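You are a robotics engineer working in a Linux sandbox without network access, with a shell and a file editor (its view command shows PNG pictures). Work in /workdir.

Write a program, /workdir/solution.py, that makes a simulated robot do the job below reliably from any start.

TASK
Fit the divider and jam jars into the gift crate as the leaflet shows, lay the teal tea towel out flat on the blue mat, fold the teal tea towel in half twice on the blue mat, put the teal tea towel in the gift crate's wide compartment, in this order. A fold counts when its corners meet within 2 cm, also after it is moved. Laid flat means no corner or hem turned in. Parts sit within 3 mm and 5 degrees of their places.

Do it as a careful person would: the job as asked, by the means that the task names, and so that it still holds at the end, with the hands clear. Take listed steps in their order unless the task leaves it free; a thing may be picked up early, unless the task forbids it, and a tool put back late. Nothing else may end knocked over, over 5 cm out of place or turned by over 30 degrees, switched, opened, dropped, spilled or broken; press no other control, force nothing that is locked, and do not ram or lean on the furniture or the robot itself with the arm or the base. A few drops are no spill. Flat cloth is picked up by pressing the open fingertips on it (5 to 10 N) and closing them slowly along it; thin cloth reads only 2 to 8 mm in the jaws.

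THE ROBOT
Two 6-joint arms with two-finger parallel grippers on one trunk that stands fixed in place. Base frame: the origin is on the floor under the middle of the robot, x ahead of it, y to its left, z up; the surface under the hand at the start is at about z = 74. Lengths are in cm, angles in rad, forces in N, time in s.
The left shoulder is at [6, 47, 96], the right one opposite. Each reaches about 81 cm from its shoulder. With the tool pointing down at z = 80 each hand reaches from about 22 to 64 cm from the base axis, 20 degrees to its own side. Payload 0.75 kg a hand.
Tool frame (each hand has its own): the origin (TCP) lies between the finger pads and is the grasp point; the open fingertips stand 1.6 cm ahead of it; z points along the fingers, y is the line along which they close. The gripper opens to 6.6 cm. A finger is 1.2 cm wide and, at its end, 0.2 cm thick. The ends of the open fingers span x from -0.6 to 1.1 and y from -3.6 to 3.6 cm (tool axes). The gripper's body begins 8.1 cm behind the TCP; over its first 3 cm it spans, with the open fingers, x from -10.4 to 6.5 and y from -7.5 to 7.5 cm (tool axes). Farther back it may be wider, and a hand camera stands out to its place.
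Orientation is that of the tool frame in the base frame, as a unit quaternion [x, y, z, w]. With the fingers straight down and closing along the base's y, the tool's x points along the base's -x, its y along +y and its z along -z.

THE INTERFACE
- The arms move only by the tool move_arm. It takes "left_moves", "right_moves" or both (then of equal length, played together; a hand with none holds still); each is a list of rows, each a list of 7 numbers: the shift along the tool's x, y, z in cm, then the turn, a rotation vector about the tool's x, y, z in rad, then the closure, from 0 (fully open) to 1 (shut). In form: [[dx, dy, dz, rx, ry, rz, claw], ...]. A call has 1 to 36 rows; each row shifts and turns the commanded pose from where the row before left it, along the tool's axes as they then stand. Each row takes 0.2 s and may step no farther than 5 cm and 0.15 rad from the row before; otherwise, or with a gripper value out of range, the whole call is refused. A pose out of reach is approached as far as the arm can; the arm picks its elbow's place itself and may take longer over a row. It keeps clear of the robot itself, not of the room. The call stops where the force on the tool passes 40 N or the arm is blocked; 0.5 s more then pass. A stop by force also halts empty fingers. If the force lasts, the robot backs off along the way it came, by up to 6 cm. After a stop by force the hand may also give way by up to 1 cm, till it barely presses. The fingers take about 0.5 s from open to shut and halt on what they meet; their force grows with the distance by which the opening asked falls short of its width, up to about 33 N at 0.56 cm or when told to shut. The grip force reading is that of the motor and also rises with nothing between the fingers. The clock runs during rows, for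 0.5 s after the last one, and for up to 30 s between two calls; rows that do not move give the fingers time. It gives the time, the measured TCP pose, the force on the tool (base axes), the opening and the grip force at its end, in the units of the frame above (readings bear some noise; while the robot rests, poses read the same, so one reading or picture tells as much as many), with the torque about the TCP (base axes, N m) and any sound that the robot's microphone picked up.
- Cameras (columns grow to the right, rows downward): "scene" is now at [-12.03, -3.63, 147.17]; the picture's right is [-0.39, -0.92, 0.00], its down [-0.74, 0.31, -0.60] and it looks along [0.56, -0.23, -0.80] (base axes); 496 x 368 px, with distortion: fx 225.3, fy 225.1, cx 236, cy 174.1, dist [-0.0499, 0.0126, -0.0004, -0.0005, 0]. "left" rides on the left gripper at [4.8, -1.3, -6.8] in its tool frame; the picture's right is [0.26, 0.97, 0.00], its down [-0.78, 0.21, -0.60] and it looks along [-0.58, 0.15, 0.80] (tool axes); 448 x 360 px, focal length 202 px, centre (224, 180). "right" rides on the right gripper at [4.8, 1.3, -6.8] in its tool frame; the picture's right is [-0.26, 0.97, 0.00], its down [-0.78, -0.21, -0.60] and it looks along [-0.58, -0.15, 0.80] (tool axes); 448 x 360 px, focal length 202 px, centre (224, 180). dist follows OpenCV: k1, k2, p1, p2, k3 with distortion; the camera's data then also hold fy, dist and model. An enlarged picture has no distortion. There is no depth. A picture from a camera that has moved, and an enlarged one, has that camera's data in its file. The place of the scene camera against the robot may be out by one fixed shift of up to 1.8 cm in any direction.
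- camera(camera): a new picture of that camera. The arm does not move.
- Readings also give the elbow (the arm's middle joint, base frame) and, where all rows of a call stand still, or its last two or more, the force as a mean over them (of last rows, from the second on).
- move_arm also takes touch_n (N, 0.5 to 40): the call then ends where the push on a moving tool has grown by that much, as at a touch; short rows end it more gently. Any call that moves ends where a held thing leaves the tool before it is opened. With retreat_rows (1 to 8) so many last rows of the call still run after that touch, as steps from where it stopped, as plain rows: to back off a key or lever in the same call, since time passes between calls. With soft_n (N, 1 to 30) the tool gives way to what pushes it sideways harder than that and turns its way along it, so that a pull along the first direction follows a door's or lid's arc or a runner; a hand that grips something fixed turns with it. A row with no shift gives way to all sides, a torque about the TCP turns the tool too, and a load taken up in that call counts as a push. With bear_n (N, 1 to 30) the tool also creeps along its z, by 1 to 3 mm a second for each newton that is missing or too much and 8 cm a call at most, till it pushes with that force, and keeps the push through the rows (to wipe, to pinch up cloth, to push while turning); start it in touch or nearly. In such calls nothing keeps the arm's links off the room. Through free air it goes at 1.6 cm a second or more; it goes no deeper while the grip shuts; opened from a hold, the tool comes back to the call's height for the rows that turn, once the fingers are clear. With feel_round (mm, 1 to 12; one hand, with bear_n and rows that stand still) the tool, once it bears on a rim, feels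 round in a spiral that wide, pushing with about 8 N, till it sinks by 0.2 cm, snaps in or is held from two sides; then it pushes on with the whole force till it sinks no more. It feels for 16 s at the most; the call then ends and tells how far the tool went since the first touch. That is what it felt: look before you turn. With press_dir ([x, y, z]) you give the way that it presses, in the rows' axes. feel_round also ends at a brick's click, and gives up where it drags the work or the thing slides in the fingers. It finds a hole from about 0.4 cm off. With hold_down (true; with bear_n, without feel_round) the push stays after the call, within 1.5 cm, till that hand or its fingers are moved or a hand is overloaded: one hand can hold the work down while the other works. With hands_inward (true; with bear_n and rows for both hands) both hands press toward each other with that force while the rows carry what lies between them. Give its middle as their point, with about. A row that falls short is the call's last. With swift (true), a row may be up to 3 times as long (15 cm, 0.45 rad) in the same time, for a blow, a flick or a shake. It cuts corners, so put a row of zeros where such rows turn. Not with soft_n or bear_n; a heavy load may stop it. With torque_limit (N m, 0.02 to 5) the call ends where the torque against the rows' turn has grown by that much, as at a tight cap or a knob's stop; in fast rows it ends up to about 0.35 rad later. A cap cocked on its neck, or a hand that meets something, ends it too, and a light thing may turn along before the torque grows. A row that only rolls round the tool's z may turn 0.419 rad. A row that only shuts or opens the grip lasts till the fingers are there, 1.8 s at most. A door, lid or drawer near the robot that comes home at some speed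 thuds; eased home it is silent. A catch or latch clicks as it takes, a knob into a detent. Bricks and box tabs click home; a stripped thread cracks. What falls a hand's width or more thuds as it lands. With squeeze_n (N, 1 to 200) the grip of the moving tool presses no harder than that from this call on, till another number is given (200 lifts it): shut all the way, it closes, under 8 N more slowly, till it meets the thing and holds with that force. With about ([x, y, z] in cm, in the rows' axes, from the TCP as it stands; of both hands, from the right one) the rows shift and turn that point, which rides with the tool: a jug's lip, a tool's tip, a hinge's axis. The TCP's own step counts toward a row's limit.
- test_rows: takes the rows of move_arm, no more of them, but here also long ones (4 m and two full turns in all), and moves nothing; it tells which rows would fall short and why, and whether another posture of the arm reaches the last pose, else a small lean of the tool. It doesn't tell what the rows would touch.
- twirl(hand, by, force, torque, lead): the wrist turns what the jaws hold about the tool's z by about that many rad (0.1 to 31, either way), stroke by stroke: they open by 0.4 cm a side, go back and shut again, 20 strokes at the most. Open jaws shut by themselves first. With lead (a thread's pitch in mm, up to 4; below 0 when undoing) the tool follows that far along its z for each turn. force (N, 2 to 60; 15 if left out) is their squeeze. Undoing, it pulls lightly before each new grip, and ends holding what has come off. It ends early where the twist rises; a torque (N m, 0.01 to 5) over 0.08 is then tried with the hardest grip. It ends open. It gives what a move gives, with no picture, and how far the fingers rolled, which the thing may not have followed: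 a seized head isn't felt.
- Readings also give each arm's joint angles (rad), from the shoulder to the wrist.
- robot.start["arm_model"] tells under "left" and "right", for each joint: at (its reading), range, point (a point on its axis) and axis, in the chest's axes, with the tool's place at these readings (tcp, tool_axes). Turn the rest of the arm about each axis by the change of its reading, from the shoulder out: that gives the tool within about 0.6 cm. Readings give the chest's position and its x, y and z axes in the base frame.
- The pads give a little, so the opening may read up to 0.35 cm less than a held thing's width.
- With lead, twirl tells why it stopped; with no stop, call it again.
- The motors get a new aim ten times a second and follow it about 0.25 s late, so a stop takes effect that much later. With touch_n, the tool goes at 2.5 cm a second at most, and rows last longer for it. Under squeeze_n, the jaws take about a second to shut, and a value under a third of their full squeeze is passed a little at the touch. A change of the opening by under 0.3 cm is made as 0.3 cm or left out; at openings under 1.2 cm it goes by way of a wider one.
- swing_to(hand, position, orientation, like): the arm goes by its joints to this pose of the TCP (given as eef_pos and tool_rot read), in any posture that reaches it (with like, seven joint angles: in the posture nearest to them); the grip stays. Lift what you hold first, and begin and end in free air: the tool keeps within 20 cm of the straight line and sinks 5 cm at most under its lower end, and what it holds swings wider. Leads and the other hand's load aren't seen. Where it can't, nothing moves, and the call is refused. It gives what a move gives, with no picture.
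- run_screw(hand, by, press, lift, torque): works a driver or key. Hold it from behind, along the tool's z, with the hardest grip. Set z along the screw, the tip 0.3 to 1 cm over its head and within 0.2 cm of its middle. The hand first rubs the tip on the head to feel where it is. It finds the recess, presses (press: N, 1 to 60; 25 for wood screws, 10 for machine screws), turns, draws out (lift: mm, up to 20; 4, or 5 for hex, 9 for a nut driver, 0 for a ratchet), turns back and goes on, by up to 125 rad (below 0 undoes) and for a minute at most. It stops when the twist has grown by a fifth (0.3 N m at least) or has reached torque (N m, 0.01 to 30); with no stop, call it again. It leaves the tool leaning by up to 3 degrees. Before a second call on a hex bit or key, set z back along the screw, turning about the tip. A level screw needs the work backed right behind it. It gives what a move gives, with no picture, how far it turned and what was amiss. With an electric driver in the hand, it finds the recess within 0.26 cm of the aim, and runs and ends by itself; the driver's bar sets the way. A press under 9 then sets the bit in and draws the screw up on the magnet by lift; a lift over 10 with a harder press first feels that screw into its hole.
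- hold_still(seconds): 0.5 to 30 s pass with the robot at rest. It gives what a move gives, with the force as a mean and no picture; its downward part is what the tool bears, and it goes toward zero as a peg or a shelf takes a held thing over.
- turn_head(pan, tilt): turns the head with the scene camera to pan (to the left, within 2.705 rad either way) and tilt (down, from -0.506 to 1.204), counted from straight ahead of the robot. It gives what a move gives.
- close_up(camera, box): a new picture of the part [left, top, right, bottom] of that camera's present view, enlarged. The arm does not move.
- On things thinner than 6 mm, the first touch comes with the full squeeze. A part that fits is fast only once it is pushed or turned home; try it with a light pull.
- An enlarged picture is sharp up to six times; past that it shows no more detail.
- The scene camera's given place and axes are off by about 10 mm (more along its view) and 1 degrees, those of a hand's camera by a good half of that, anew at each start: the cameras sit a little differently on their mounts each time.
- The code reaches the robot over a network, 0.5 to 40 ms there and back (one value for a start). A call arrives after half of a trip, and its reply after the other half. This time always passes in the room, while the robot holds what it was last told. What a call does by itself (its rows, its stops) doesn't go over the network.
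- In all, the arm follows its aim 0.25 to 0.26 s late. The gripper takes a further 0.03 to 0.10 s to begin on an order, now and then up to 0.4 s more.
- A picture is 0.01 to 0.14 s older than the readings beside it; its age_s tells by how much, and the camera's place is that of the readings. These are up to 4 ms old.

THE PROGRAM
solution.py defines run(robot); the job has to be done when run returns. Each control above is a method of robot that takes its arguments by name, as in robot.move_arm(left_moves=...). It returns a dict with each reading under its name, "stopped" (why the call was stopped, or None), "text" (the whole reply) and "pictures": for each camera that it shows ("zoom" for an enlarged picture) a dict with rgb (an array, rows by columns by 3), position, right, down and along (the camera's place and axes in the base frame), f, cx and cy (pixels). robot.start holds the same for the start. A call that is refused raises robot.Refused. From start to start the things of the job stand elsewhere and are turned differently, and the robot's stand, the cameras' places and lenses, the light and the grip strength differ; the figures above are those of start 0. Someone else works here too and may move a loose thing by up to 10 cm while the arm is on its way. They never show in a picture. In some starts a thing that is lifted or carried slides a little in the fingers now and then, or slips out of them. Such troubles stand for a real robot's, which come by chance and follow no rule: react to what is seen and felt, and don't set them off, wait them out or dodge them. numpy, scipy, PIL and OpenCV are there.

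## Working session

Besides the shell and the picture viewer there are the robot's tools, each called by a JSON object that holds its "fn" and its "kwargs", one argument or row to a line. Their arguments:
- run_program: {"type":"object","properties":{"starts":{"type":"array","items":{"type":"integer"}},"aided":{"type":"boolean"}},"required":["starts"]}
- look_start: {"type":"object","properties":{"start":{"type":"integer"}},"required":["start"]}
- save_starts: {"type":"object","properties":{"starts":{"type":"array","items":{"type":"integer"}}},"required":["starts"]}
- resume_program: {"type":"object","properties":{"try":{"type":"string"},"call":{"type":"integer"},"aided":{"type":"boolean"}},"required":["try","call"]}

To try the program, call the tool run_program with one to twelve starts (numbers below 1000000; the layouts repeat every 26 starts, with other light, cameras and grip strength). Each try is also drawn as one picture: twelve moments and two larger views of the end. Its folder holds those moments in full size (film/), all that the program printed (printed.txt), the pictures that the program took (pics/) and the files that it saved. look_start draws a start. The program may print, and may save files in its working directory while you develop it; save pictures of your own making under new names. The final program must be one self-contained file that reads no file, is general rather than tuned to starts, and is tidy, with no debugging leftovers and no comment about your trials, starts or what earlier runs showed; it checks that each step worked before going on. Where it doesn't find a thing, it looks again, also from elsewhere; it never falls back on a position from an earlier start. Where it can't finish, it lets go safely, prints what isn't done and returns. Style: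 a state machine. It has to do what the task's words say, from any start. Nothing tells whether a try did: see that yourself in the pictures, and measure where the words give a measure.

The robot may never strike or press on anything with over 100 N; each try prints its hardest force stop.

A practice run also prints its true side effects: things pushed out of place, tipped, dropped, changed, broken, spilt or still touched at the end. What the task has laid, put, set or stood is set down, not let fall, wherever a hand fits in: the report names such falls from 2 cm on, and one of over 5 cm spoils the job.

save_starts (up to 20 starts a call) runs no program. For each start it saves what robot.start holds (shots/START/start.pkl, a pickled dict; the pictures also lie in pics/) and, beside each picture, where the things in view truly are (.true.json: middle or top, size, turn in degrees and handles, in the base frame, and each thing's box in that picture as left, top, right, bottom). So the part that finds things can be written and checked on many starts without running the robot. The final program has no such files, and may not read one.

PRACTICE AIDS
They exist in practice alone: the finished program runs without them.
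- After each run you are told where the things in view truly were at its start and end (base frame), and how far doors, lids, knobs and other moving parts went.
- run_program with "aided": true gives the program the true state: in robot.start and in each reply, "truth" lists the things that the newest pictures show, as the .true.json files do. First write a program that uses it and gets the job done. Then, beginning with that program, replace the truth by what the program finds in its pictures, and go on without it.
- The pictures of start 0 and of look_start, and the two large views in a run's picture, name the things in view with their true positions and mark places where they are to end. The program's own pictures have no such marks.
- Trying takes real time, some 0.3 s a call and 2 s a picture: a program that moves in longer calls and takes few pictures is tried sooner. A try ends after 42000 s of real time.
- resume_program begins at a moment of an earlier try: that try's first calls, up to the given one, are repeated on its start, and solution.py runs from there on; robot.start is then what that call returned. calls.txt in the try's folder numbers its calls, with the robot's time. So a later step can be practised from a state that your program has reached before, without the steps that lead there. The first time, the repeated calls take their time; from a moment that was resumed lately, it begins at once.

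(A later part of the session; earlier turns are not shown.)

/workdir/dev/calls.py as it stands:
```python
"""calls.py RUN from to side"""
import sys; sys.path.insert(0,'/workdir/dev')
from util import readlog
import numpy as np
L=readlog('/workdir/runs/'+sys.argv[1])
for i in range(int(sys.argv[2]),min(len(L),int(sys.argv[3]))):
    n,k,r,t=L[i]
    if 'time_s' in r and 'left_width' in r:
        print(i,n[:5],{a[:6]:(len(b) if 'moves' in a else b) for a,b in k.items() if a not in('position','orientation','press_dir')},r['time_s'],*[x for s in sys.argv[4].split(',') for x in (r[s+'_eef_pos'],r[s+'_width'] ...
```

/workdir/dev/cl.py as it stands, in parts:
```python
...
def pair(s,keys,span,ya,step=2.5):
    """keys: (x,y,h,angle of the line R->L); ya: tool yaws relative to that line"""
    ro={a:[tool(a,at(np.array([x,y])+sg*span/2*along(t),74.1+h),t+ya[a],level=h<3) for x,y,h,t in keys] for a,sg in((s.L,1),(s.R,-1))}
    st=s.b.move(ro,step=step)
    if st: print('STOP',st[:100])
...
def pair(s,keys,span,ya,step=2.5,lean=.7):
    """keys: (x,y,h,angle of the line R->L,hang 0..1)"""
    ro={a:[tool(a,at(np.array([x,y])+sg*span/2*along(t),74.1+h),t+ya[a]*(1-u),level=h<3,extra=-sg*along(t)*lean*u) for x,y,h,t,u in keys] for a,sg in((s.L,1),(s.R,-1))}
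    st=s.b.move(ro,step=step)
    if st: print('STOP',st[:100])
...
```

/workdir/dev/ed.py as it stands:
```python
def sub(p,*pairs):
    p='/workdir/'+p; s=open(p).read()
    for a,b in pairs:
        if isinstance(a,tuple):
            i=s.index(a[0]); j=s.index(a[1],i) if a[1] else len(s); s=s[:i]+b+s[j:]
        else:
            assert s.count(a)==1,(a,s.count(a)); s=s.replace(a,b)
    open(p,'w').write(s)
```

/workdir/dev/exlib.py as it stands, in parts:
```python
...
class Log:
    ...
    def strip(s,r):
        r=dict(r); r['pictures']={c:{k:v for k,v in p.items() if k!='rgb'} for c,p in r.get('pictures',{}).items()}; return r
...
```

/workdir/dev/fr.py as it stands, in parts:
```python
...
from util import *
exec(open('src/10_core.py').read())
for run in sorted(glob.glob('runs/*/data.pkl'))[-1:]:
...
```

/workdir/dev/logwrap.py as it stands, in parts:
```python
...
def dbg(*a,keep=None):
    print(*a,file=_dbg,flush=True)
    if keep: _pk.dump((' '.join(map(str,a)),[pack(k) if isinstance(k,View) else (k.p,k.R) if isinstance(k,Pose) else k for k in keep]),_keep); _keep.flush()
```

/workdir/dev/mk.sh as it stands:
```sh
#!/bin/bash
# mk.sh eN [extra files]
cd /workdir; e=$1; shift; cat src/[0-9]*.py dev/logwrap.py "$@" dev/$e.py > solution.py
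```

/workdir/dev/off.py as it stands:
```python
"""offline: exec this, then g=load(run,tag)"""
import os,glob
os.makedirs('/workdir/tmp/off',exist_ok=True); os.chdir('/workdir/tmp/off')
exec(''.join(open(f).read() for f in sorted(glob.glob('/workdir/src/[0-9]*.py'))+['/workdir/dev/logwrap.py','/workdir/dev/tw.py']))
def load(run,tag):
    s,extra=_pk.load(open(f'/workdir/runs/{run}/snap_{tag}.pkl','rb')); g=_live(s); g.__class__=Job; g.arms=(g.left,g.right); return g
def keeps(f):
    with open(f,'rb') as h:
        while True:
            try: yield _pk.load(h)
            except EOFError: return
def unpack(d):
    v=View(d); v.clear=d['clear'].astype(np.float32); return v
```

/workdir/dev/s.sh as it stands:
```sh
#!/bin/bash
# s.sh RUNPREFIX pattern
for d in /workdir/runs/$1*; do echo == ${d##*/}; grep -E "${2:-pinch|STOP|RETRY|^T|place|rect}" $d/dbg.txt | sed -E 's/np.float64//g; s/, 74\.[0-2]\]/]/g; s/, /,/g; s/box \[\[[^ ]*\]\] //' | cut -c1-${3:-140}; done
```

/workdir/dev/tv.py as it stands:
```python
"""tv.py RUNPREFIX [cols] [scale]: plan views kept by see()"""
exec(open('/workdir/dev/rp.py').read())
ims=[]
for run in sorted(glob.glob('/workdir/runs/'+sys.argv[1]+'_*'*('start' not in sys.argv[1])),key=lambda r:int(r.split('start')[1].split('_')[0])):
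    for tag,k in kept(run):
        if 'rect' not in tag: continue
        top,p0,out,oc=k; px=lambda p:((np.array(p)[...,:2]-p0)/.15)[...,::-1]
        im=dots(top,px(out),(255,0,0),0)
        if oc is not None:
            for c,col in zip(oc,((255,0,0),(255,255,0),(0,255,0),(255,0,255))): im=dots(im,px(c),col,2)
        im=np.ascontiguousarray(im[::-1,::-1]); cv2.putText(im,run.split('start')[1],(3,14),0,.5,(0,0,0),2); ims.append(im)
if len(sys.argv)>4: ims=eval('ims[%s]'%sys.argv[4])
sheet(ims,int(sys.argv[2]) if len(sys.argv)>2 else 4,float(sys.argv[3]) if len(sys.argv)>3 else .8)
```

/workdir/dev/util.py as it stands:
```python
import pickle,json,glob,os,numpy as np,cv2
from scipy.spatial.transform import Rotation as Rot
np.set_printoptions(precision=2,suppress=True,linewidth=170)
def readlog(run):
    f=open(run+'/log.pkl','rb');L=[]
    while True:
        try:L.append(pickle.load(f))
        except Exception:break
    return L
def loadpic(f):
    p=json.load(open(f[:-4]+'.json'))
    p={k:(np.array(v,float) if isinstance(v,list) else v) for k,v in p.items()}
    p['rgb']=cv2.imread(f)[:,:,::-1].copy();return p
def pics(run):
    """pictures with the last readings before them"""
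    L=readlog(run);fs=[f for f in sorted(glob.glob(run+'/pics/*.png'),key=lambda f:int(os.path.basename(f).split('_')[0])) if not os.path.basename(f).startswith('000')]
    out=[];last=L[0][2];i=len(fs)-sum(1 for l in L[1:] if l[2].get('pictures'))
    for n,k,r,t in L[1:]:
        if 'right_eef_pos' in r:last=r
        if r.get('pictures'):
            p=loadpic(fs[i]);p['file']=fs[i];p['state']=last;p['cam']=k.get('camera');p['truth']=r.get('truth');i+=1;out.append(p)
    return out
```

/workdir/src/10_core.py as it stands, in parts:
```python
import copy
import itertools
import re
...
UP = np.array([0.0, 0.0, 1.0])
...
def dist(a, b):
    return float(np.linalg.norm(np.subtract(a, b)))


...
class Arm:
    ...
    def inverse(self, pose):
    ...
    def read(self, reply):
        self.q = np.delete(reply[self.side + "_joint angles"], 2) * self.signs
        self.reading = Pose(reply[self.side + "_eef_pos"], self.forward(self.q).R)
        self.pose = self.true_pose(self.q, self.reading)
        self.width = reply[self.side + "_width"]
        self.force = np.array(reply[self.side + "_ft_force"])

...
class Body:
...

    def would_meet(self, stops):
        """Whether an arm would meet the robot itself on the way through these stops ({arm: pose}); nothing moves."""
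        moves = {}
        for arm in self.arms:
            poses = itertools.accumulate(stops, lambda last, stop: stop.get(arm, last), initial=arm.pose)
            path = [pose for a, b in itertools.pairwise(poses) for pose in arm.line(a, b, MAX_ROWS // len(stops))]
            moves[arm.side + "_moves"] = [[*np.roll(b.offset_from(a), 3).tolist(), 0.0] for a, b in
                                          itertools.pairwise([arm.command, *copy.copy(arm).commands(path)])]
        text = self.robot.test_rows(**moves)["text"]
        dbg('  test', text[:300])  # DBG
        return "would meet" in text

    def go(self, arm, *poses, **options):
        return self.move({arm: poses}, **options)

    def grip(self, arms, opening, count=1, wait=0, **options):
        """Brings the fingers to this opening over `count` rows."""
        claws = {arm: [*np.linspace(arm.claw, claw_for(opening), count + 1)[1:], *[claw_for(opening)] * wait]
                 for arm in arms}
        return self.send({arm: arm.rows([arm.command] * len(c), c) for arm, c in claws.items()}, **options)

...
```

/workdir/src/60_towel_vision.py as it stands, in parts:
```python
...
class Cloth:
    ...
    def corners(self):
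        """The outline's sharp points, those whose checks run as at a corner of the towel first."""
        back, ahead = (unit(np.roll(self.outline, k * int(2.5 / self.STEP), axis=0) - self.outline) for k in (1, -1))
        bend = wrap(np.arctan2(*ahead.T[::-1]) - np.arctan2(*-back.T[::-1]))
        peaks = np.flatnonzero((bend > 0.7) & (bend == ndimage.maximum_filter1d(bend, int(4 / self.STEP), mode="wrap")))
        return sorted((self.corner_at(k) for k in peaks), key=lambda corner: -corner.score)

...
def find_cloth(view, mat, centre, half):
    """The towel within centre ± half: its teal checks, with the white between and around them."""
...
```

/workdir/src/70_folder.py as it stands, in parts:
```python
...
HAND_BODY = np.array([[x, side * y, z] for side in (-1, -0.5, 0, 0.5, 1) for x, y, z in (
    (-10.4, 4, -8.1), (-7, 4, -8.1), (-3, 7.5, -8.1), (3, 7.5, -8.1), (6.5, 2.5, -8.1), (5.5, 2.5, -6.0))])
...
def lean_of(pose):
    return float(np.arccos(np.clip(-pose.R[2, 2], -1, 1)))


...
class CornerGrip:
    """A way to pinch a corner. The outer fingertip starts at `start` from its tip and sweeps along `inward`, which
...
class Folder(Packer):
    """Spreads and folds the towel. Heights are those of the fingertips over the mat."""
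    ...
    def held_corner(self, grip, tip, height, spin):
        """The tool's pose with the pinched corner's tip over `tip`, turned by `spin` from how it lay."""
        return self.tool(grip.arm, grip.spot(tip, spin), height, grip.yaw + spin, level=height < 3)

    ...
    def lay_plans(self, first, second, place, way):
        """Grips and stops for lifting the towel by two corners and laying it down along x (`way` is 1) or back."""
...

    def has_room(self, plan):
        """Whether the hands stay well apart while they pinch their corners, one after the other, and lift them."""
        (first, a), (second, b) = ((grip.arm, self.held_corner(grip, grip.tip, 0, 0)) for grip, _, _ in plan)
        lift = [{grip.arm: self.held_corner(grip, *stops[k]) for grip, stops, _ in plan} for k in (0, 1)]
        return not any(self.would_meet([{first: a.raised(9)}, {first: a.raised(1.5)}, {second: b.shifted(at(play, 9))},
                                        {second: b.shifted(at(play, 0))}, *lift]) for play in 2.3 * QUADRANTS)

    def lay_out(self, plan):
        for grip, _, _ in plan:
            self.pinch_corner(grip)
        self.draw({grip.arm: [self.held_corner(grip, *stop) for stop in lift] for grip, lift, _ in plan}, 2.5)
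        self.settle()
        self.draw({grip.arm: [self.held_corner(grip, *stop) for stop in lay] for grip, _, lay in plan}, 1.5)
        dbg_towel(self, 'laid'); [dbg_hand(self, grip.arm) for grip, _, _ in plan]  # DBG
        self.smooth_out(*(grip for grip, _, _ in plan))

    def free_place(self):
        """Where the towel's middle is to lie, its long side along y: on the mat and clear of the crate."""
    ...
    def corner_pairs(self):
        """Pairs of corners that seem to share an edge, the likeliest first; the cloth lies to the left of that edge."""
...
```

```bash
cd /workdir; python3 - <<'E'
exec(open('/workdir/dev/ed.py').read())
sub('src/70_folder.py',
(('''    def has_room(self, plan):''','''
    def lay_out'''),'''    def has_room(self, plan):
        """Whether the grippers' bodies stay well apart while they pinch their corners."""
        first, second = (self.held_corner(grip, grip.tip, 0, 0)(np.r_[HAND_BODY, HAND_BODY - 6 * UP]) for grip, _, _ in plan)
        dbg('  test gap %.1f' % np.linalg.norm(first[:, None] - second, axis=-1).min())  # DBG
        return np.linalg.norm(first[:, None] - second, axis=-1).min() > 6
'''))
sub('src/10_core.py',("import copy\n",""),(('''    def would_meet''','''    def go('''),''))
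E
cat > /tmp/g.py <<'E'
exec(open('/workdir/dev/off.py').read())
import re
for run in sorted(glob.glob('/workdir/runs/18[59]_*')+glob.glob('/workdir/runs/168_*')):
    name=run.split('/')[-1]; t=open(run+'/dbg.txt').read(); sp=re.findall(r'STATE spread (\d+)',t)
    if len(sp)<2: continue
    g=load(name,sp[1]); vs=[k for tag,k in keeps(run+'/keep.pkl') if tag.strip()=='view']
    v,mat,box,oc=vs[1]; v=unpack(v); g.cloth=find_cloth(v,mat,box.mean(axis=0),np.ptp(box,axis=0)/2)
    pairs=g.corner_pairs()[:3]; pairs.sort(key=lambda pair: dist(pair[1].p, g.fetched) > 3); _,a,b=pairs[0]
    plans=g.lay_plans(a,b,g.free_place(),1)
    def gap(plan):
        f,s=(g.held_corner(grip, grip.tip, 0, 0)(np.r_[HAND_BODY, HAND_BODY - 6 * UP]) for grip, _, _ in plan); return np.linalg.norm(f[:, None] - s, axis=-1).min()
    print(name,a.p.round(),b.p.round(),'%.0f'%dist(a.p,b.p),' '.join('%.2f:%.1f'%(p[0][0].cost+p[1][0].cost,gap(p)) for p in plans[:4]))
E
python3 /tmp/g.py
```

```text
168_start0 [35. -0.] [56.  5.] 21 0.71:7.7 1.07:1.0 1.34:6.5 1.70:2.3
168_start1 [34.  1.] [55.  6.] 22 0.64:8.9 0.98:2.6 1.31:8.0 1.65:1.6
168_start10 [31.  2.] [47.  5.] 17 0.56:6.8 0.84:3.0 1.25:5.8 1.53:1.3
168_start11 [38. -1.] [58.  7.] 22 0.71:8.2 1.09:0.6 1.35:7.1 1.72:2.4
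168_start12 [36. -0.] [54.  4.] 19 0.77:7.1 1.09:1.1 1.43:6.5 1.75:1.6
168_start2 [35.  0.] [56.  8.] 22 0.63:8.7 1.00:2.0 1.27:7.8 1.64:1.5
168_start3 [35. -0.] [55.  2.] 20 0.73:7.6 1.08:0.8 1.38:6.0 1.73:1.7
168_start4 [37. -1.] [57.  7.] 22 0.69:8.5 1.03:0.3 1.30:7.2 1.64:1.9
168_start5 [33.  1.] [52.  6.] 20 0.68:7.7 0.98:1.7 1.33:6.6 1.63:0.9
168_start6 [36. -1.] [56.  6.] 21 0.69:8.1 1.04:0.6 1.35:7.0 1.70:2.1
168_start7 [31.  2.] [54. 13.] 25 0.38:12.3 0.71:6.8 1.03:11.4 1.36:6.6
185_start13 [34.  0.] [54.  2.] 20 0.81:6.9 1.11:0.9 1.47:6.2 1.77:2.1
185_start14 [32.  1.] [53.  6.] 21 0.65:8.8 0.96:2.7 1.25:7.2 1.56:0.6
185_start15 [35. -0.] [54.  2.] 19 1.11:0.8 1.77:1.7
185_start16 [33.  1.] [54. 10.] 23 0.46:10.1 0.78:4.7 1.09:9.2 1.42:3.5
185_start17 [31.  2.] [50. -0.] 19 1.24:5.1 1.60:0.6
185_start18 [37. -1.] [59.  7.] 24 0.72:8.8 1.11:1.1 1.35:7.9 1.74:2.7
185_start19 [33.  1.] [51.  6.] 19 0.64:7.5 0.92:2.2 1.31:6.7 1.59:1.0
185_start20 [33.  1.] [54. 10.] 23 0.43:10.0 0.78:5.0 1.06:9.0 1.41:3.6
185_start21 [37. -1.] [63. 15.] 30 1.21:12.3 1.21:12.1 1.71:5.3
185_start22 [36. -1.] [56. 10.] 23 0.56:8.9 0.90:2.6 1.16:7.3 1.50:0.6
185_start23 [34.  0.] [56.  9.] 23 0.63:9.5 0.95:3.2 1.27:8.5 1.59:2.1
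185_start9 [32.  1.] [53.  6.] 22 0.58:9.3 0.93:2.8 1.23:7.9 1.58:1.2
189_start1 [33.  1.] [55.  6.] 22 0.64:9.3 0.98:2.9 1.31:8.4 1.65:1.9
189_start10 [31.  2.] [47.  5.] 16 0.56:6.6 0.84:2.9 1.25:5.6 1.53:1.1
189_start14 [32.  1.] [53.  6.] 21 0.65:9.0 0.96:2.9 1.27:7.5 1.58:1.0
189_start15 [35. -1.] [54.  2.] 19 1.11:0.7 1.77:1.6
189_start16 [33.  1.] [54. 10.] 23 0.44:9.9 0.78:4.4 1.07:9.1 1.42:3.3
189_start17 [31.  2.] [50. -0.] 19 1.26:5.1 1.61:0.6
189_start18 [37. -1.] [59.  8.] 24 0.74:8.9 1.11:1.3 1.37:8.0 1.74:2.8
189_start20 [33.  1.] [53. 10.] 22 0.42:9.6 0.78:4.6 1.04:8.6 1.40:3.2
189_start23 [34.  0.] [56.  9.] 23 0.63:9.4 0.97:2.7 1.29:8.6 1.63:2.1
189_start24 [38. -2.] [59.  9.] 23 0.67:8.7 1.05:16.1 1.06:1.2 1.26:7.1
189_start25 [36. -1.] [57.  7.] 22 0.60:8.5 1.00:1.3 1.24:7.0 1.64:1.5
```

```bash
cd /workdir; sed -i 's/axis=-1).min() > 6$/axis=-1).min() > 4.5/' src/70_folder.py; echo "189_start15 211 g.until='first_fold'" > tmp/run; bash dev/mk.sh res dev/tw.py; sed -n '60,247p' src/40_crate_vision.py
```

```text
        return pose_of(x), np.sum((weight > 0) & (np.abs(errors(x)) < 1)) / max(len(points), 0.1 * len(self.points))


def level_pose(xy, yaw):
    return Pose(at(xy, TABLE_Z), rot_z(yaw))


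def hue_of(rgb):
    """Hue (rad), saturation and value."""
    hue, saturation, value = np.moveaxis(cv2.cvtColor(rgb, cv2.COLOR_RGB2HSV), -1, 0)
    return np.radians(hue), saturation, value


def has_colour(rgb, hue, spread, saturation):
    h, s, v = hue_of(rgb)
    return (np.abs(wrap(h - np.radians(hue))) < np.radians(spread)) & (s > saturation) & (v > 50)


# ---------------------------------------------------------------- the crate, in its own frame: x leads from rack to wide compartment

CRATE_HALF = np.array([14.75, 14.2])
CRATE_WALL, CRATE_FLOOR, CRATE_RIM = 0.7, 0.6, 4.2
RACK_TOP, RACK_EDGE = 2.6, -8.3
POCKET_RADIUS = 2.4
POCKETS = np.array([[-11.15, 5.3 * k] for k in range(-2, 3)])
SLOT_X = -7.6
WIDE_X, WIDE_HALF = 3.55, np.array([10.55, 13.5])
DIVIDER = np.array([1.2, 26.8, 4.8])
LID_RADIUS, JAR_HEIGHT = 2.06, 6.8
LID_TOP, DIVIDER_TOP = CRATE_FLOOR + JAR_HEIGHT, CRATE_FLOOR + DIVIDER[2]
WOOD = (40, 19, 0.22)
DARK_WOOD = (14, 9, 0.4)
LID_COLOURS = {"red": lambda r, g, b: r - np.maximum(g, b) - 2 * np.abs(g - b),
               "yellow": lambda r, g, b: g - b - 1.5 * np.abs(r - g),
               "green": lambda r, g, b: g - np.maximum(r, b),
               "purple": lambda r, g, b: 2 * np.minimum(b - r, r - g),
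               "pink": lambda r, g, b: 1.5 * (np.minimum(r, b) - g) - 4 * np.maximum(b - np.minimum(r + 5, 1.55 * g), 0)}


def likeness(rgb, colour):
    return np.maximum(LID_COLOURS[colour](*np.moveaxis(rgb, -1, 0)), -20)


def crate_edges():
    parts = [Edges.line([RACK_EDGE, -12, RACK_TOP], [RACK_EDGE, 12, RACK_TOP], [-1, 0, 0], (1, 1, 0))]
    parts += [Edges.arc(at(pocket, RACK_TOP), POCKET_RADIUS, 1, (1, 1, 0)) for pocket in POCKETS]
    for out in np.array([[1, 0], [0, 1], [-1, 0], [0, -1]]):
        for inset, side, colour in ((0, -1, (1, 1, -1)), (CRATE_WALL, 1, (1, 1, 0))):
            middle, half = out * (CRATE_HALF - inset), across(out) * (CRATE_HALF - 1.2)
            parts.append(Edges.line(at(middle - half, CRATE_RIM), at(middle + half, CRATE_RIM), at(side * out, 0), colour))
    return Edges(parts)


CRATE_EDGES = crate_edges()


def guess_crate(view):
    """Rough poses that the crate may have, from the patch of wood that it makes; a filled rack can be missing from it."""
    pitch = 0.5
    points = plan_points((48.0, -10.0), (32, 70), pitch)
    top = view.sample(view.rgb, view.project(at(points, TABLE_Z + CRATE_RIM / 2)))
    wood = closed(opened(has_colour(top, *WOOD), 1), 2)
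    labels, count = ndimage.label(opened(ndimage.binary_fill_holes(wood), 1.2 / pitch))
    for k in range(count):
        middle, size, angle = cv2.minAreaRect(points[labels == k + 1].astype(np.float32))
        if 21 < min(size) and 25 < max(size) < 40:
            return [level_pose(middle, np.radians(angle + 90 * quarter)) @ Pose([x, 0, 0])
                    for quarter in range(4) for x in (0, -3.2)]
    return []


def fit_crate(view, guesses, reach, least):
    """The crate's pose within `reach` cm of a guess; None if less than the share `least` of its edges shows."""
    poses = [level_pose(xy, guess.yaw + a) for guess in guesses for a in np.linspace(-0.025, 0.025, 5) * reach ** 2
             for xy in plan_points(guess.p[:2], (reach, reach), reach / 4).reshape(-1, 2)]
    crate = CRATE_EDGES.best_of(view, poses, 0.1 + reach / 8)

    def pose_of(x):
        return view.pose.nudged(x[3:]) @ view.pose.inv() @ crate.nudged(np.r_[0, 0, x[2], x[:2], 0])

    pose, share = CRATE_EDGES.fit(view, pose_of, np.array([0.3, 0.3, 0.02] + [0.003] * 3 + [0.12] * 3), (4, 3, 2, 2))
    fit_crate.share = share  # DBG
    return pose if share > least else None


def cylinder(radius, low, high):
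    ring = radius * along(np.arange(12) * np.pi / 6).T
    return np.r_[at(ring, low), at(ring, high)]


JAR_BODY = cylinder(2.45, -JAR_HEIGHT, 0.1)
DIVIDER_BODY = np.array([[x, y, z] for x in (-0.7, 0.7) for y in (-13.4, 13.4) for z in (-DIVIDER[2], 0.1)])


def shows_lid(view, colour, lid):
    face = view.sample(view.rgb, view.project(lid(at(plan_points((0, 0), (1.2, 1.2), 0.3), 0))))
    return likeness(face, colour).mean() > 15


def fit_lid(view, colour, lid, shifts, spread):
    """The pose of the lid's top face, within `spread` of the given one under one of the shifts; None if it is not there."""
    away = heading(-lid.inv()(view.pose.p))
    edges = Edges([Edges.arc(np.zeros(3), LID_RADIUS, -1, (1,), away + np.linspace(-1.6, 1.6, 40))],
                  lambda rgb: likeness(rgb, colour)[..., None])
    lid = edges.best_of(view, [lid @ Pose(shift) for shift in shifts], 0.15)
    pose, share = edges.fit(view, lambda x: lid @ Pose(x), np.array(spread), (4, 2, 2))
    fit_lid.share = share  # DBG
    return pose if share > 0.65 and shows_lid(view, colour, pose) else None


def standing_lid(view, colour, lid, reach, spread_z):
    return fit_lid(view, colour, lid, at(plan_points((0, 0), (reach, reach), 0.12).reshape(-1, 2), 0), (0.3, 0.3, spread_z))


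def spot_filter(image, radius):
    return cv2.GaussianBlur(image, (0, 0), 0.55 * radius) - cv2.GaussianBlur(image, (0, 0), 1.2 * radius)


def find_lids(view, crate):
    """The lid of each jar that stands upright in or near the crate."""
    pitch = 0.25
    points = plan_points(crate.p[:2], (28, 28), pitch)
    top = view.sample(view.rgb, view.project(at(points, TABLE_Z + LID_TOP)))
    lids, free = {}, np.ones(points.shape[:2])
    for colour in LID_COLOURS:
        score = spot_filter(likeness(top, colour), LID_RADIUS / pitch) * free
        xy = points[np.unravel_index(score.argmax(), score.shape)]
        lid = standing_lid(view, colour, Pose(at(xy, TABLE_Z + LID_TOP), crate.R), 1.5, 0.03)
        if lid:
            lids[colour] = lid
            free *= np.linalg.norm(points - lid.p[:2], axis=-1) > 2.5
    return lids


def shows_divider(view, pose):
    pixels = view.project(pose(np.linspace([0, -12.5, 0], [0, 12.5, 0], 50)))
    face = view.sample(cv2.GaussianBlur(view.rgb, (0, 0), 1.0), pixels[:, None])
    hue, saturation, _ = hue_of(face)
    seen = view.sees(pixels)
    shows_divider.dbg = np.degrees(wrap(hue[seen, 0])), saturation[seen, 0]  # DBG
    return np.sum(seen & (np.abs(wrap(hue[:, 0] - 0.2)) < 0.25) & (saturation[:, 0] > 0.12)) > max(0.7 * seen.sum(), 10)


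def find_divider(view, crate):
    """The divider where it stands on its edge in or near the crate."""
    points = plan_points(crate.p[:2], (28, 28), 0.25)
    top = view.sample(view.rgb, view.project(at(points, TABLE_Z + DIVIDER_TOP)))
    labels, count = ndimage.label(opened(has_colour(top, *DARK_WOOD), 1))
    if not count:
        return None
    patch = points[labels == np.argmax(np.bincount(labels.ravel())[1:]) + 1]
    middle, yaw = patch.mean(axis=0), heading(np.linalg.eigh(np.cov(patch.T))[1][:, 0])
    yaw = crate.yaw + wrap(2 * (yaw - crate.yaw)) / 2
    middle = middle + unit((crate.p - view.pose.p)[:2])
    poses = [level_pose(middle, yaw + a) @ Pose([x, y, DIVIDER_TOP]) for x in np.arange(-2.4, 2.5, 0.2)
             for y in np.arange(-3, 3.1, 0.5) for a in np.linspace(-0.2, 0.2, 17)]
    eye, parts = poses[len(poses) // 2].inv()(view.pose.p), []
    for side in (-1, 1):
        x, y = side * DIVIDER[:2] / 2
        face_shows = side * (eye[0] - x) > 0
        parts += [Edges.line([x, -0.98 * y, 0], [x, 0.98 * y, 0], [-side, 0, 0], (0.6, 0.6, 0.6) if face_shows else (1, -2, 1)),
                  Edges.line([-0.3, y, 0], [0.3, y, 0], [0, -side, 0], (1, -2, 1), 4)]
    edges = Edges(parts)
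    pose, share = edges.fit(view, edges.best_of(view, poses, 0.2).nudged, np.array([1e-3, 1e-3, 0.02, 0.3, 0.5, 0.03]),
                            (4, 3, 2, 2))
    find_divider.share = share  # DBG
    return pose if share > 0.4 and shows_divider(view, pose) else None


def read_leaflet(view):
    """The lids' colours in the order of POCKETS, from a drawing of the filled rack; None if there is none in view."""
    images = [likeness(view.rgb, colour) for colour in LID_COLOURS]
    score = np.max([spot_filter(image, 4) for image in images], axis=0)
    peaks = np.argwhere(score == ndimage.maximum_filter(score, 7))
    spots = peaks[np.argsort(-score[tuple(peaks.T)])[:120], ::-1].astype(float)
    wood, best, plan = has_colour(view.rgb, *WOOD).astype(np.float32), 5.0, None
    for first, last in itertools.combinations(spots, 2):
        step = (last - first) / 4
        gaps = np.linalg.norm(np.linspace(first, last, 5)[:, None] - spots, axis=-1)
        if not 6 < np.linalg.norm(step) < 30 or gaps.min(axis=1).max() > 0.25 * np.linalg.norm(step):
            continue
        row = spots[gaps.argmin(axis=1)]
        votes = np.array([view.sample(image, row) for image in images]).T
        places, order = linear_sum_assignment(-votes)
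        left, right = (view.sample(wood, row[1:4] + side * 2.5 * across(step)).mean() for side in (1, -1))
        if votes[places, order].min() > best and abs(left - right) > 0.6:
            best, plan = votes[places, order].min(), [list(LID_COLOURS)[k] for k in order[::1 if left > right else -1]]
    return plan
```

{"fn": "resume_program", "kwargs": {
  "try": "189_start15",
  "call": 211,
  "aided": true
}}

```text
start 15: the program ran to its end; ended at 577 s after 167 calls; force stops 1, the hardest at 40 N; side effects: none; picture: runs/204_start15/film.png
truly, at the start (base frame, cm): crate divider middle [51.0, -53.6, 77.0], turned 111.0 degrees; strawberry jam jar middle [42.5, -44.3, 78.0], turned 111.0 degrees; quince jam jar middle [40.9, -51.9, 78.0], turned 111.0 degrees; gooseberry jam jar middle [50.9, -41.0, 78.0], turned 111.0 degrees; rhubarb jam jar middle [57.3, -45.5, 78.0], turned 111.0 degrees; blackberry jam jar middle [49.1, -48.7, 78.0], turned 111.0 degrees; teal tea towel middle [47.2, 18.5, 75.5], its own corners [[54.6, 1.9, 74.1], [67.5, 13.2, 74.1], [27.9, 21.2, 74.1], [34.3, 10.1, 74.1]], 37% lying open; blue mat top [45.0, -7.0, 74.0], turned -90.0 degrees; gift crate's wide compartment top [48.8, -48.0, 74.6], turned 111.0 degrees; gift crate middle [50.1, -51.3, 76.1], turned 111.0 degrees
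truly, at the end (base frame, cm): crate divider middle [53.3, -58.6, 77.0], turned 112.0 degrees; strawberry jam jar middle [64.4, -58.0, 78.0], turned 112.0 degrees; quince jam jar middle [59.4, -59.9, 78.0], turned 112.0 degrees; gooseberry jam jar middle [54.5, -61.8, 78.0], turned 112.0 degrees; rhubarb jam jar middle [49.5, -63.9, 78.0], turned 112.0 degrees; blackberry jam jar middle [44.5, -65.7, 78.0], turned 118.0 degrees; teal tea towel middle [43.3, -1.9, 74.1], its own corners [[61.8, 19.8, 74.2], [32.2, 17.6, 74.1], [24.9, -23.0, 74.1], [57.6, -24.7, 75.4]], 98% lying open; blue mat top [45.0, -7.0, 74.0], turned -90.0 degrees; gift crate's wide compartment top [49.0, -48.2, 74.6], turned 112.0 degrees; gift crate middle [50.4, -51.5, 76.1], turned 112.0 degrees
spread: a hand was held up on its way
spread: the towel is not in the fingers
  c /= stddev[:, None]
  c /= stddev[None, :]
smooth: the towel is out of reach
smooth: the towel is out of reach
Not done: lay the towel out flat, fold the towel, fold the towel again, put the towel in the crate
```

```bash
cd /workdir; grep -hE "FROM|edges|^pinch|STOP|RETRY|test|STATE s" $(ls -d runs/* | tail -1)/dbg.txt | cut -c1-140; bash dev/s.sh 189 'seated|sweep drop' 12;  bash dev/s.sh 185 'seated|sweep drop' 12
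```

```text
FROM 189_start15 211
  edges [23.3 10. ] [38.1 34.4] 8.4
STATE spread 3
  test gap 0.8
  test gap 1.7
pinch right 1.45 [0.06 0.87 0.1 ] lean 0.22
  edges [32.7 19.6] [30.4 44.8] 7.7
STATE spread 14
  test gap 5.5
pinch left 0.32 [-0.32  0.04  0.17] lean 0.01
pinch right 0.23 [-0.44  0.15  0.12] lean 0.01
STOP stopped in row 3 (right hand): the force on the tool passed its limit at 40 N (the readings are from after the [0.21, 0.23]
RETRY spread a hand was held up on its way
  edges [24.3 17. ] [31.6 29.6] 6.9
STATE spread 38
  test gap 7.3
pinch left 0.23 [ 0.68 -0.    0.  ] lean 0.44
pinch right 0.21 [-0.37  0.34  0.18] lean 0.01
  edges [27.  27.3] [16.7 43.9] 8.0
STATE spread 70
  test gap 19.5
pinch left 0.27 [-0.19  0.22  0.3 ] lean 0.01
pinch right 0.34 [-0.43  0.11  0.12] lean 0.01
  edges [29.7 22.8] [21.1 43.1] 7.5
STATE spread 102
  test gap 5.4
pinch right 0.25 [1.   0.72 0.08] lean 0.01
STOP short (block) ['row 3 (row 3: joint 2 at its end (1 is at the shoulder); short by 0.0 cm and 0.0 rad)']
pinch left 4.56 [ 1.78 -1.23  0.5 ] lean 0.41
RETRY spread the towel is not in the fingers
  edges [24.9 23.4] [22.9 42.6] 6.5
STATE spread 120
  test gap 13.2
pinch right 0.15 [ 0.58 -0.06 -0.  ] lean 0.20
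pinch left 0.0 [1.3  0.04 0.11] lean 0.34
pinch left 0.25 [ 1.03 -0.06  0.06] lean 0.32
  edges [33.8 30. ] [44.6 44.1] 3.0
STATE smooth 160
RETRY smooth the towel is out of reach
  edges [33.6 29.9] [44.6 44.3] 3.0
STATE smooth 163
RETRY smooth the towel is out of reach
  edges [33.6 29.7] [44.8 44.4] 3.1
== 189_start1
sweep drop 0
seated True 
== 189_start10
sweep drop -
seated True 
== 189_start14
sweep drop 0
seated True 
== 189_start15
sweep drop 0
seated True 
== 189_start16
sweep drop 0
seated True 
== 189_start17
sweep drop 0
seated True 
== 189_start18
sweep drop 0
seated True 
== 189_start20
sweep drop 0
seated True 
== 189_start21
sweep drop 0
seated False
sweep drop 0
seated False
sweep drop 0
seated False
sweep drop 0
seated False
== 189_start23
sweep drop 0
seated True 
== 189_start24
sweep drop 0
seated True 
== 189_start25
sweep drop 0
seated True 
== 185_start13
sweep drop 0
seated True 
== 185_start14
sweep drop 0
seated True 
== 185_start15
sweep drop 0
seated True 
== 185_start16
sweep drop 0
seated True 
== 185_start17
sweep drop 0
seated True 
== 185_start18
sweep drop 0
seated True 
== 185_start19
sweep drop 0
seated True 
== 185_start20
sweep drop 0
seated True 
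== 185_start21
sweep drop 0
seated True 
== 185_start22
sweep drop 0
seated True 
== 185_start23
sweep drop 0
seated True 
== 185_start9
sweep drop 0
seated True 
```

```bash
cd /workdir; python3 dev/tv.py 204_start15 7 0.6 0:7; grep "^T" runs/204*/dbg.txt | head -5 | cut -c1-170; python3 dev/calls.py 204_start15 26 34 left,right | cut -c1-200
```

```text
T 3 see w 1.51 5.29 top 78.6 open 0.48 [[54.7, 1.8, 74.1], [67.4, 13.2, 74.1], [27.7, 21.4, 74.1], [35.5, -0.6, 74.1]] gaps []
T 14 see w 1.51 1.49 top 78.7 open 0.64 [[60.5, -1.4, 74.1], [66.3, 14.3, 74.1], [23.8, 21.9, 74.1], [31.7, -10.2, 74.1]] gaps []
T 30 hang w 0.21 0.23 top 106.6 open 0.23 box [[58.9, 14.9, 74.1], [52.3, 12.4, 75.4], [60.2, -21.5, 106.3], [70.2, -9.8, 74.9]] [[72.1, -4.6, 74.1], [58.9, 14.9, 74.1], 
T 38 see w 4.01 3.97 top 76.9 open 0.43 [[65.1, -13.4, 74.1], [58.1, 17.7, 74.1], [44.7, 15.8, 74.9], [40.4, -15.5, 74.1]] gaps [13.6]
T 54 hang w 0.21 0.21 top 107.1 open 0.22 box [[64.3, 17.2, 103.7], [62.3, 19.0, 105.5], [62.0, -26.7, 106.2], [63.5, -26.8, 103.0]] [[64.5, 4.1, 80.2], [63.8, 16.9, 103.
28 move_ {'left_m': 20, 'right_': 20} 347.1 [59.65, 12.6, 106.35] 0.21 30.5 [-22.7, -2.7, -8.4] [59.95, -20.92, 106.53] 0.23 16.2 [-25.0, 9.3, -11.6]  
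29 hold_ {'second': 1.5} 349.1 [59.79, 12.62, 106.33] 0.21 31.8 [-23.3, -2.7, -9.1] [60.04, -20.87, 106.58] 0.23 15.5 [-25.2, 8.4, -11.6]  
31 move_ {'left_m': 35, 'right_': 35} 350.3 [59.6, 12.16, 106.0] 0.21 30.8 [5.5, -6.0, 3.3] [59.83, -20.62, 106.11] 0.23 15.8 [2.1, 2.4, 0.1] stopped in row 3 (right hand): the force on the to stopped
32 move_ {'left_m': 31, 'right_': 31} 357.1 [47.3, 13.53, 76.2] 0.21 31.0 [-12.3, 9.9, 7.0] [45.21, -15.04, 75.92] 0.23 16.2 [-12.4, -9.9, 11.6]  stops so far: 1, the hardest at 40 N
33 move_ {'left_m': 5, 'right_': 5} 363.6 [47.46, 13.41, 76.18] 3.99 0.0 [-5.8, 4.5, 6.4] [45.37, -14.82, 75.88] 3.93 0.0 [-11.4, -10.1, 8.8]  stops so far: 1, the hardest at 40 N
```

View /workdir/tmp/m.png

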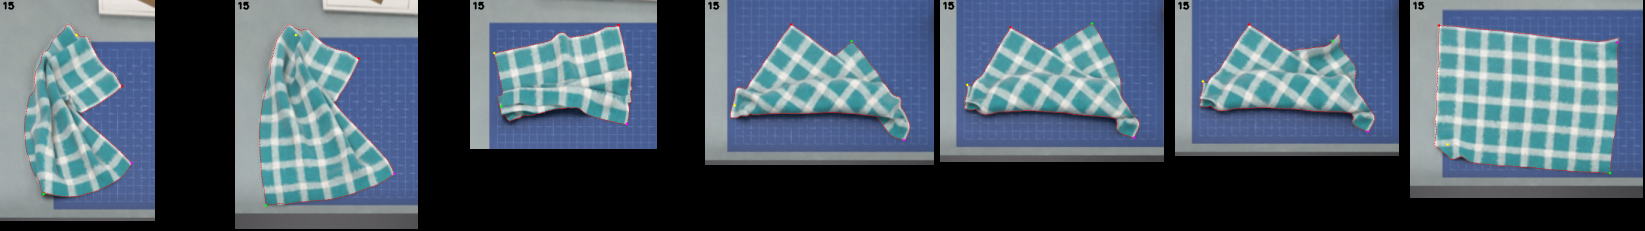

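```bash
cd /workdir; cat > /tmp/g.py <<'E'
exec(open('/workdir/dev/off.py').read())
import re
for name in ('189_start15','189_start17','185_start13','185_start21'):
    run='/workdir/runs/'+name; t=open(run+'/dbg.txt').read(); sp=re.findall(r'STATE spread (\d+)',t)
    g=load(name,sp[1]); vs=[k for tag,k in keeps(run+'/keep.pkl') if tag.strip()=='view']
    v,mat,box,oc=vs[1]; v=unpack(v); g.cloth=find_cloth(v,mat,box.mean(axis=0),np.ptp(box,axis=0)/2)
    pairs=g.corner_pairs()[:3]; pairs.sort(key=lambda pair: dist(pair[1].p, g.fetched) > 3); _,a,b=pairs[0]
    print(name,a.p,a.sides.ravel(),b.p,b.sides.ravel(),g.free_place())
    def cg(self,arm,corner,stops,mixes):
        stops=[(corner.p,0,0),*stops]
        for mix,side in itertools.product(mixes,(-1,1)):
            grip=CornerGrip(arm,corner,mix,side); o=[]
            for s in stops:
                try: p=self.held_corner(grip,*s); o.append('%.2f/%.1f'%(lean_of(p),arm.inverse(p)[5]))
                except Retry: o.append('X')
            print('  ',arm.side,mix,side,'%.2f'%grip.yaw,*o)
        return []
    Folder.corner_grips=cg
    g.lay_plans(a,b,g.free_place(),1)
E
python3 /tmp/g.py
```

```text
189_start15 [35.43 -0.6 ] [-0.83  0.56  0.71  0.71] [54.43  1.93] [-0.62  0.79  0.88  0.48] [45.   -4.56]
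   right (1, 0) -1 0.97 0.12/0.1 0.08/0.1 0.00/-0.3 0.00/-0.8 0.00/-0.8 0.00/-1.0 0.00/-1.2 0.00/-1.2 0.00/-1.3 0.00/-1.3 0.00/-1.3
   right (1, 0) 1 4.12 0.42/-2.9 0.66/-2.9 0.00/2.9 0.00/2.4 0.00/2.4 0.00/2.1 0.00/2.0 0.00/1.9 0.00/1.9 0.00/1.9 0.00/1.9
   right (1, 1) -1 0.09 0.34/1.2 0.16/0.9 0.00/0.6 0.00/0.1 0.00/0.1 0.00/-0.1 0.00/-0.2 0.00/-0.3 0.08/-0.4 0.08/-0.4 0.06/-0.4
   right (1, 1) 1 3.24 0.34/-1.9 0.16/-2.2 0.00/-2.6 0.82/-3.0 0.78/-3.0 0.76/3.0 0.00/2.9 0.00/2.8 0.08/2.8 0.08/2.8 0.06/2.8
   left (0, 1) -1 -1.08 0.52/0.7 0.40/0.3 0.00/-1.0 0.00/-2.5 0.00/-2.5 0.00/-2.3 0.00/-2.2 0.08/-2.1 0.28/-1.8 0.26/-1.8 0.24/-1.8
   left (0, 1) 1 2.07 0.52/-2.5 0.40/-2.9 0.00/2.2 0.00/0.6 0.00/0.6 0.00/0.8 0.00/1.0 0.08/1.1 0.28/1.3 0.26/1.3 0.24/1.3
   left (1, 1) -1 -0.21 0.40/-0.7 0.32/-0.6 0.00/-1.9 0.00/2.9 0.00/2.9 0.89/3.0 0.69/-3.0 0.18/-2.9 0.26/-2.9 0.24/-2.9 0.24/-2.9
   left (1, 1) 1 2.94 0.40/2.4 0.32/2.5 0.00/1.2 0.00/-0.3 0.00/-0.3 0.00/-0.1 0.00/0.1 0.18/0.2 0.26/0.3 0.24/0.3 0.24/0.3
189_start17 [30.97  1.78] [-0.91  0.42  0.6   0.8 ] [49.89 -0.45] [-0.63  0.78  0.87  0.5 ] [45.   -4.55]
   right (1, 0) -1 1.14 X 0.04/0.0 0.00/-0.3 0.00/-0.8 0.00/-0.8 0.00/-1.0 0.00/-1.2 0.00/-1.3 0.00/-1.3 0.00/-1.3 0.00/-1.3
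   right (1, 0) 1 4.28 X X 0.00/2.8 0.00/2.3 0.00/2.3 0.00/2.1 0.00/2.0 0.00/1.9 0.00/1.9 0.00/1.9 0.00/1.9
   right (1, 1) -1 0.25 0.26/1.1 0.12/0.9 0.00/0.6 0.00/0.1 0.00/0.1 0.00/-0.1 0.00/-0.3 0.00/-0.3 0.06/-0.4 0.06/-0.4 0.04/-0.4
   right (1, 1) 1 3.39 X 0.12/-2.3 0.00/-2.6 0.80/-3.0 0.76/-3.0 0.81/2.9 0.00/2.9 0.00/2.8 0.06/2.8 0.06/2.8 0.04/2.8
   left (0, 1) -1 -1.05 0.40/0.5 0.32/0.2 0.00/-1.1 0.00/-2.5 0.00/-2.5 0.00/-2.3 0.00/-2.2 0.06/-2.1 0.24/-1.9 0.24/-1.8 0.20/-1.9
   left (0, 1) 1 2.10 0.40/-2.7 0.32/-3.0 0.00/2.1 0.00/0.6 0.00/0.6 0.00/0.8 0.00/1.0 0.06/1.1 0.24/1.3 0.24/1.3 0.20/1.3
   left (1, 1) -1 -0.19 0.34/-0.8 0.22/-0.7 0.00/-2.0 0.00/2.9 0.00/2.9 X 0.69/-3.0 0.18/-2.9 0.24/-2.9 0.24/-2.9 0.22/-2.9
   left (1, 1) 1 2.96 0.34/2.4 0.22/2.4 0.00/1.2 0.00/-0.3 0.00/-0.3 0.00/-0.1 0.00/0.1 0.18/0.2 0.24/0.3 0.24/0.3 0.22/0.3
185_start13 [34.22  0.25] [-0.82  0.57  0.71  0.71] [53.85  2.37] [-0.63  0.78  0.86  0.51] [45.   -4.34]
   right (1, 0) -1 0.96 0.14/0.2 0.10/0.1 0.00/-0.2 0.00/-0.8 0.00/-0.8 0.00/-1.0 0.00/-1.1 0.00/-1.2 0.00/-1.2 0.00/-1.2 0.00/-1.2
   right (1, 0) 1 4.10 0.28/-2.9 0.65/-3.0 0.00/2.9 0.00/2.4 0.00/2.4 0.00/2.2 0.00/2.0 0.00/1.9 0.00/1.9 0.00/1.9 0.00/1.9
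   right (1, 1) -1 0.09 0.38/1.3 0.18/1.0 0.00/0.6 0.00/0.1 0.00/0.1 0.00/-0.1 0.00/-0.2 0.00/-0.3 0.08/-0.4 0.08/-0.4 0.06/-0.4
   right (1, 1) 1 3.23 0.38/-1.8 0.18/-2.2 0.00/-2.5 0.78/-3.0 0.76/-3.0 0.85/3.0 0.00/2.9 0.00/2.8 0.08/2.8 0.08/2.8 0.06/2.8
   left (0, 1) -1 -1.04 0.46/0.6 0.38/0.2 0.00/-1.0 0.00/-2.6 0.00/-2.6 0.00/-2.3 0.00/-2.2 0.08/-2.1 0.28/-1.8 0.28/-1.8 0.24/-1.9
   left (0, 1) 1 2.10 0.46/-2.6 0.38/-2.9 0.00/2.1 0.00/0.6 0.00/0.6 0.00/0.8 0.00/1.0 0.08/1.1 0.28/1.3 0.28/1.3 0.24/1.3
   left (1, 1) -1 -0.18 0.38/-0.7 0.30/-0.6 0.00/-1.9 0.00/2.9 0.00/2.9 0.80/3.0 X 0.61/-2.9 0.26/-2.9 0.26/-2.9 0.28/-2.9
   left (1, 1) 1 2.96 0.38/2.4 0.30/2.5 0.00/1.2 0.00/-0.3 0.00/-0.3 0.00/-0.1 0.00/0.1 0.20/0.2 0.26/0.3 0.26/0.3 0.24/0.3
185_start21 [37.21 -1.09] [-0.86  0.51  0.59  0.81] [62.91 15.16] [-0.99  0.16  0.27  0.96] [45.    0.96]
   right (1, 0) -1 1.04 0.12/0.0 0.08/-0.0 0.00/-0.3 0.00/-0.6 0.00/-0.6 0.00/-0.8 0.00/-1.0 0.00/-1.1 0.14/-1.2 0.12/-1.2 X
   right (1, 0) 1 4.18 X X 0.00/2.9 0.00/2.5 0.00/2.5 0.00/2.3 0.00/2.1 0.00/2.0 0.14/1.9 0.12/1.9 0.10/1.9
   right (1, 1) -1 0.20 0.30/1.1 0.18/0.8 0.00/0.5 0.00/0.2 0.00/0.2 0.00/0.0 0.00/-0.2 0.12/-0.3 0.18/-0.3 0.18/-0.3 0.16/-0.3
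   right (1, 1) 1 3.35 0.30/-2.1 0.18/-2.3 0.00/-2.6 0.00/-2.9 0.00/-2.9 X 0.48/3.0 0.12/2.9 0.18/2.8 0.18/2.8 0.16/2.8
   left (0, 1) -1 -0.28 0.34/-0.2 0.26/-0.3 0.00/-1.2 0.00/-2.5 0.00/-2.5 0.00/-2.3 0.00/-2.1 0.00/-2.0 0.04/-1.9 0.02/-2.0 0.00/-2.0
   left (0, 1) 1 2.86 0.36/2.9 0.26/2.9 0.00/1.9 0.00/0.7 0.00/0.7 0.00/0.9 0.00/1.0 0.00/1.1 0.04/1.2 0.02/1.2 0.00/1.2
   left (1, 1) -1 0.57 0.40/-1.4 0.18/-1.1 0.00/-2.1 0.00/3.0 0.00/3.0 X 0.00/-3.0 0.06/-2.9 0.12/-2.8 0.12/-2.8 0.10/-2.8
   left (1, 1) 1 3.71 0.40/1.8 0.18/2.0 0.00/1.0 0.00/-0.2 0.00/-0.2 0.00/0.0 0.00/0.2 0.06/0.3 0.12/0.3 0.12/0.3 0.10/0.3
```

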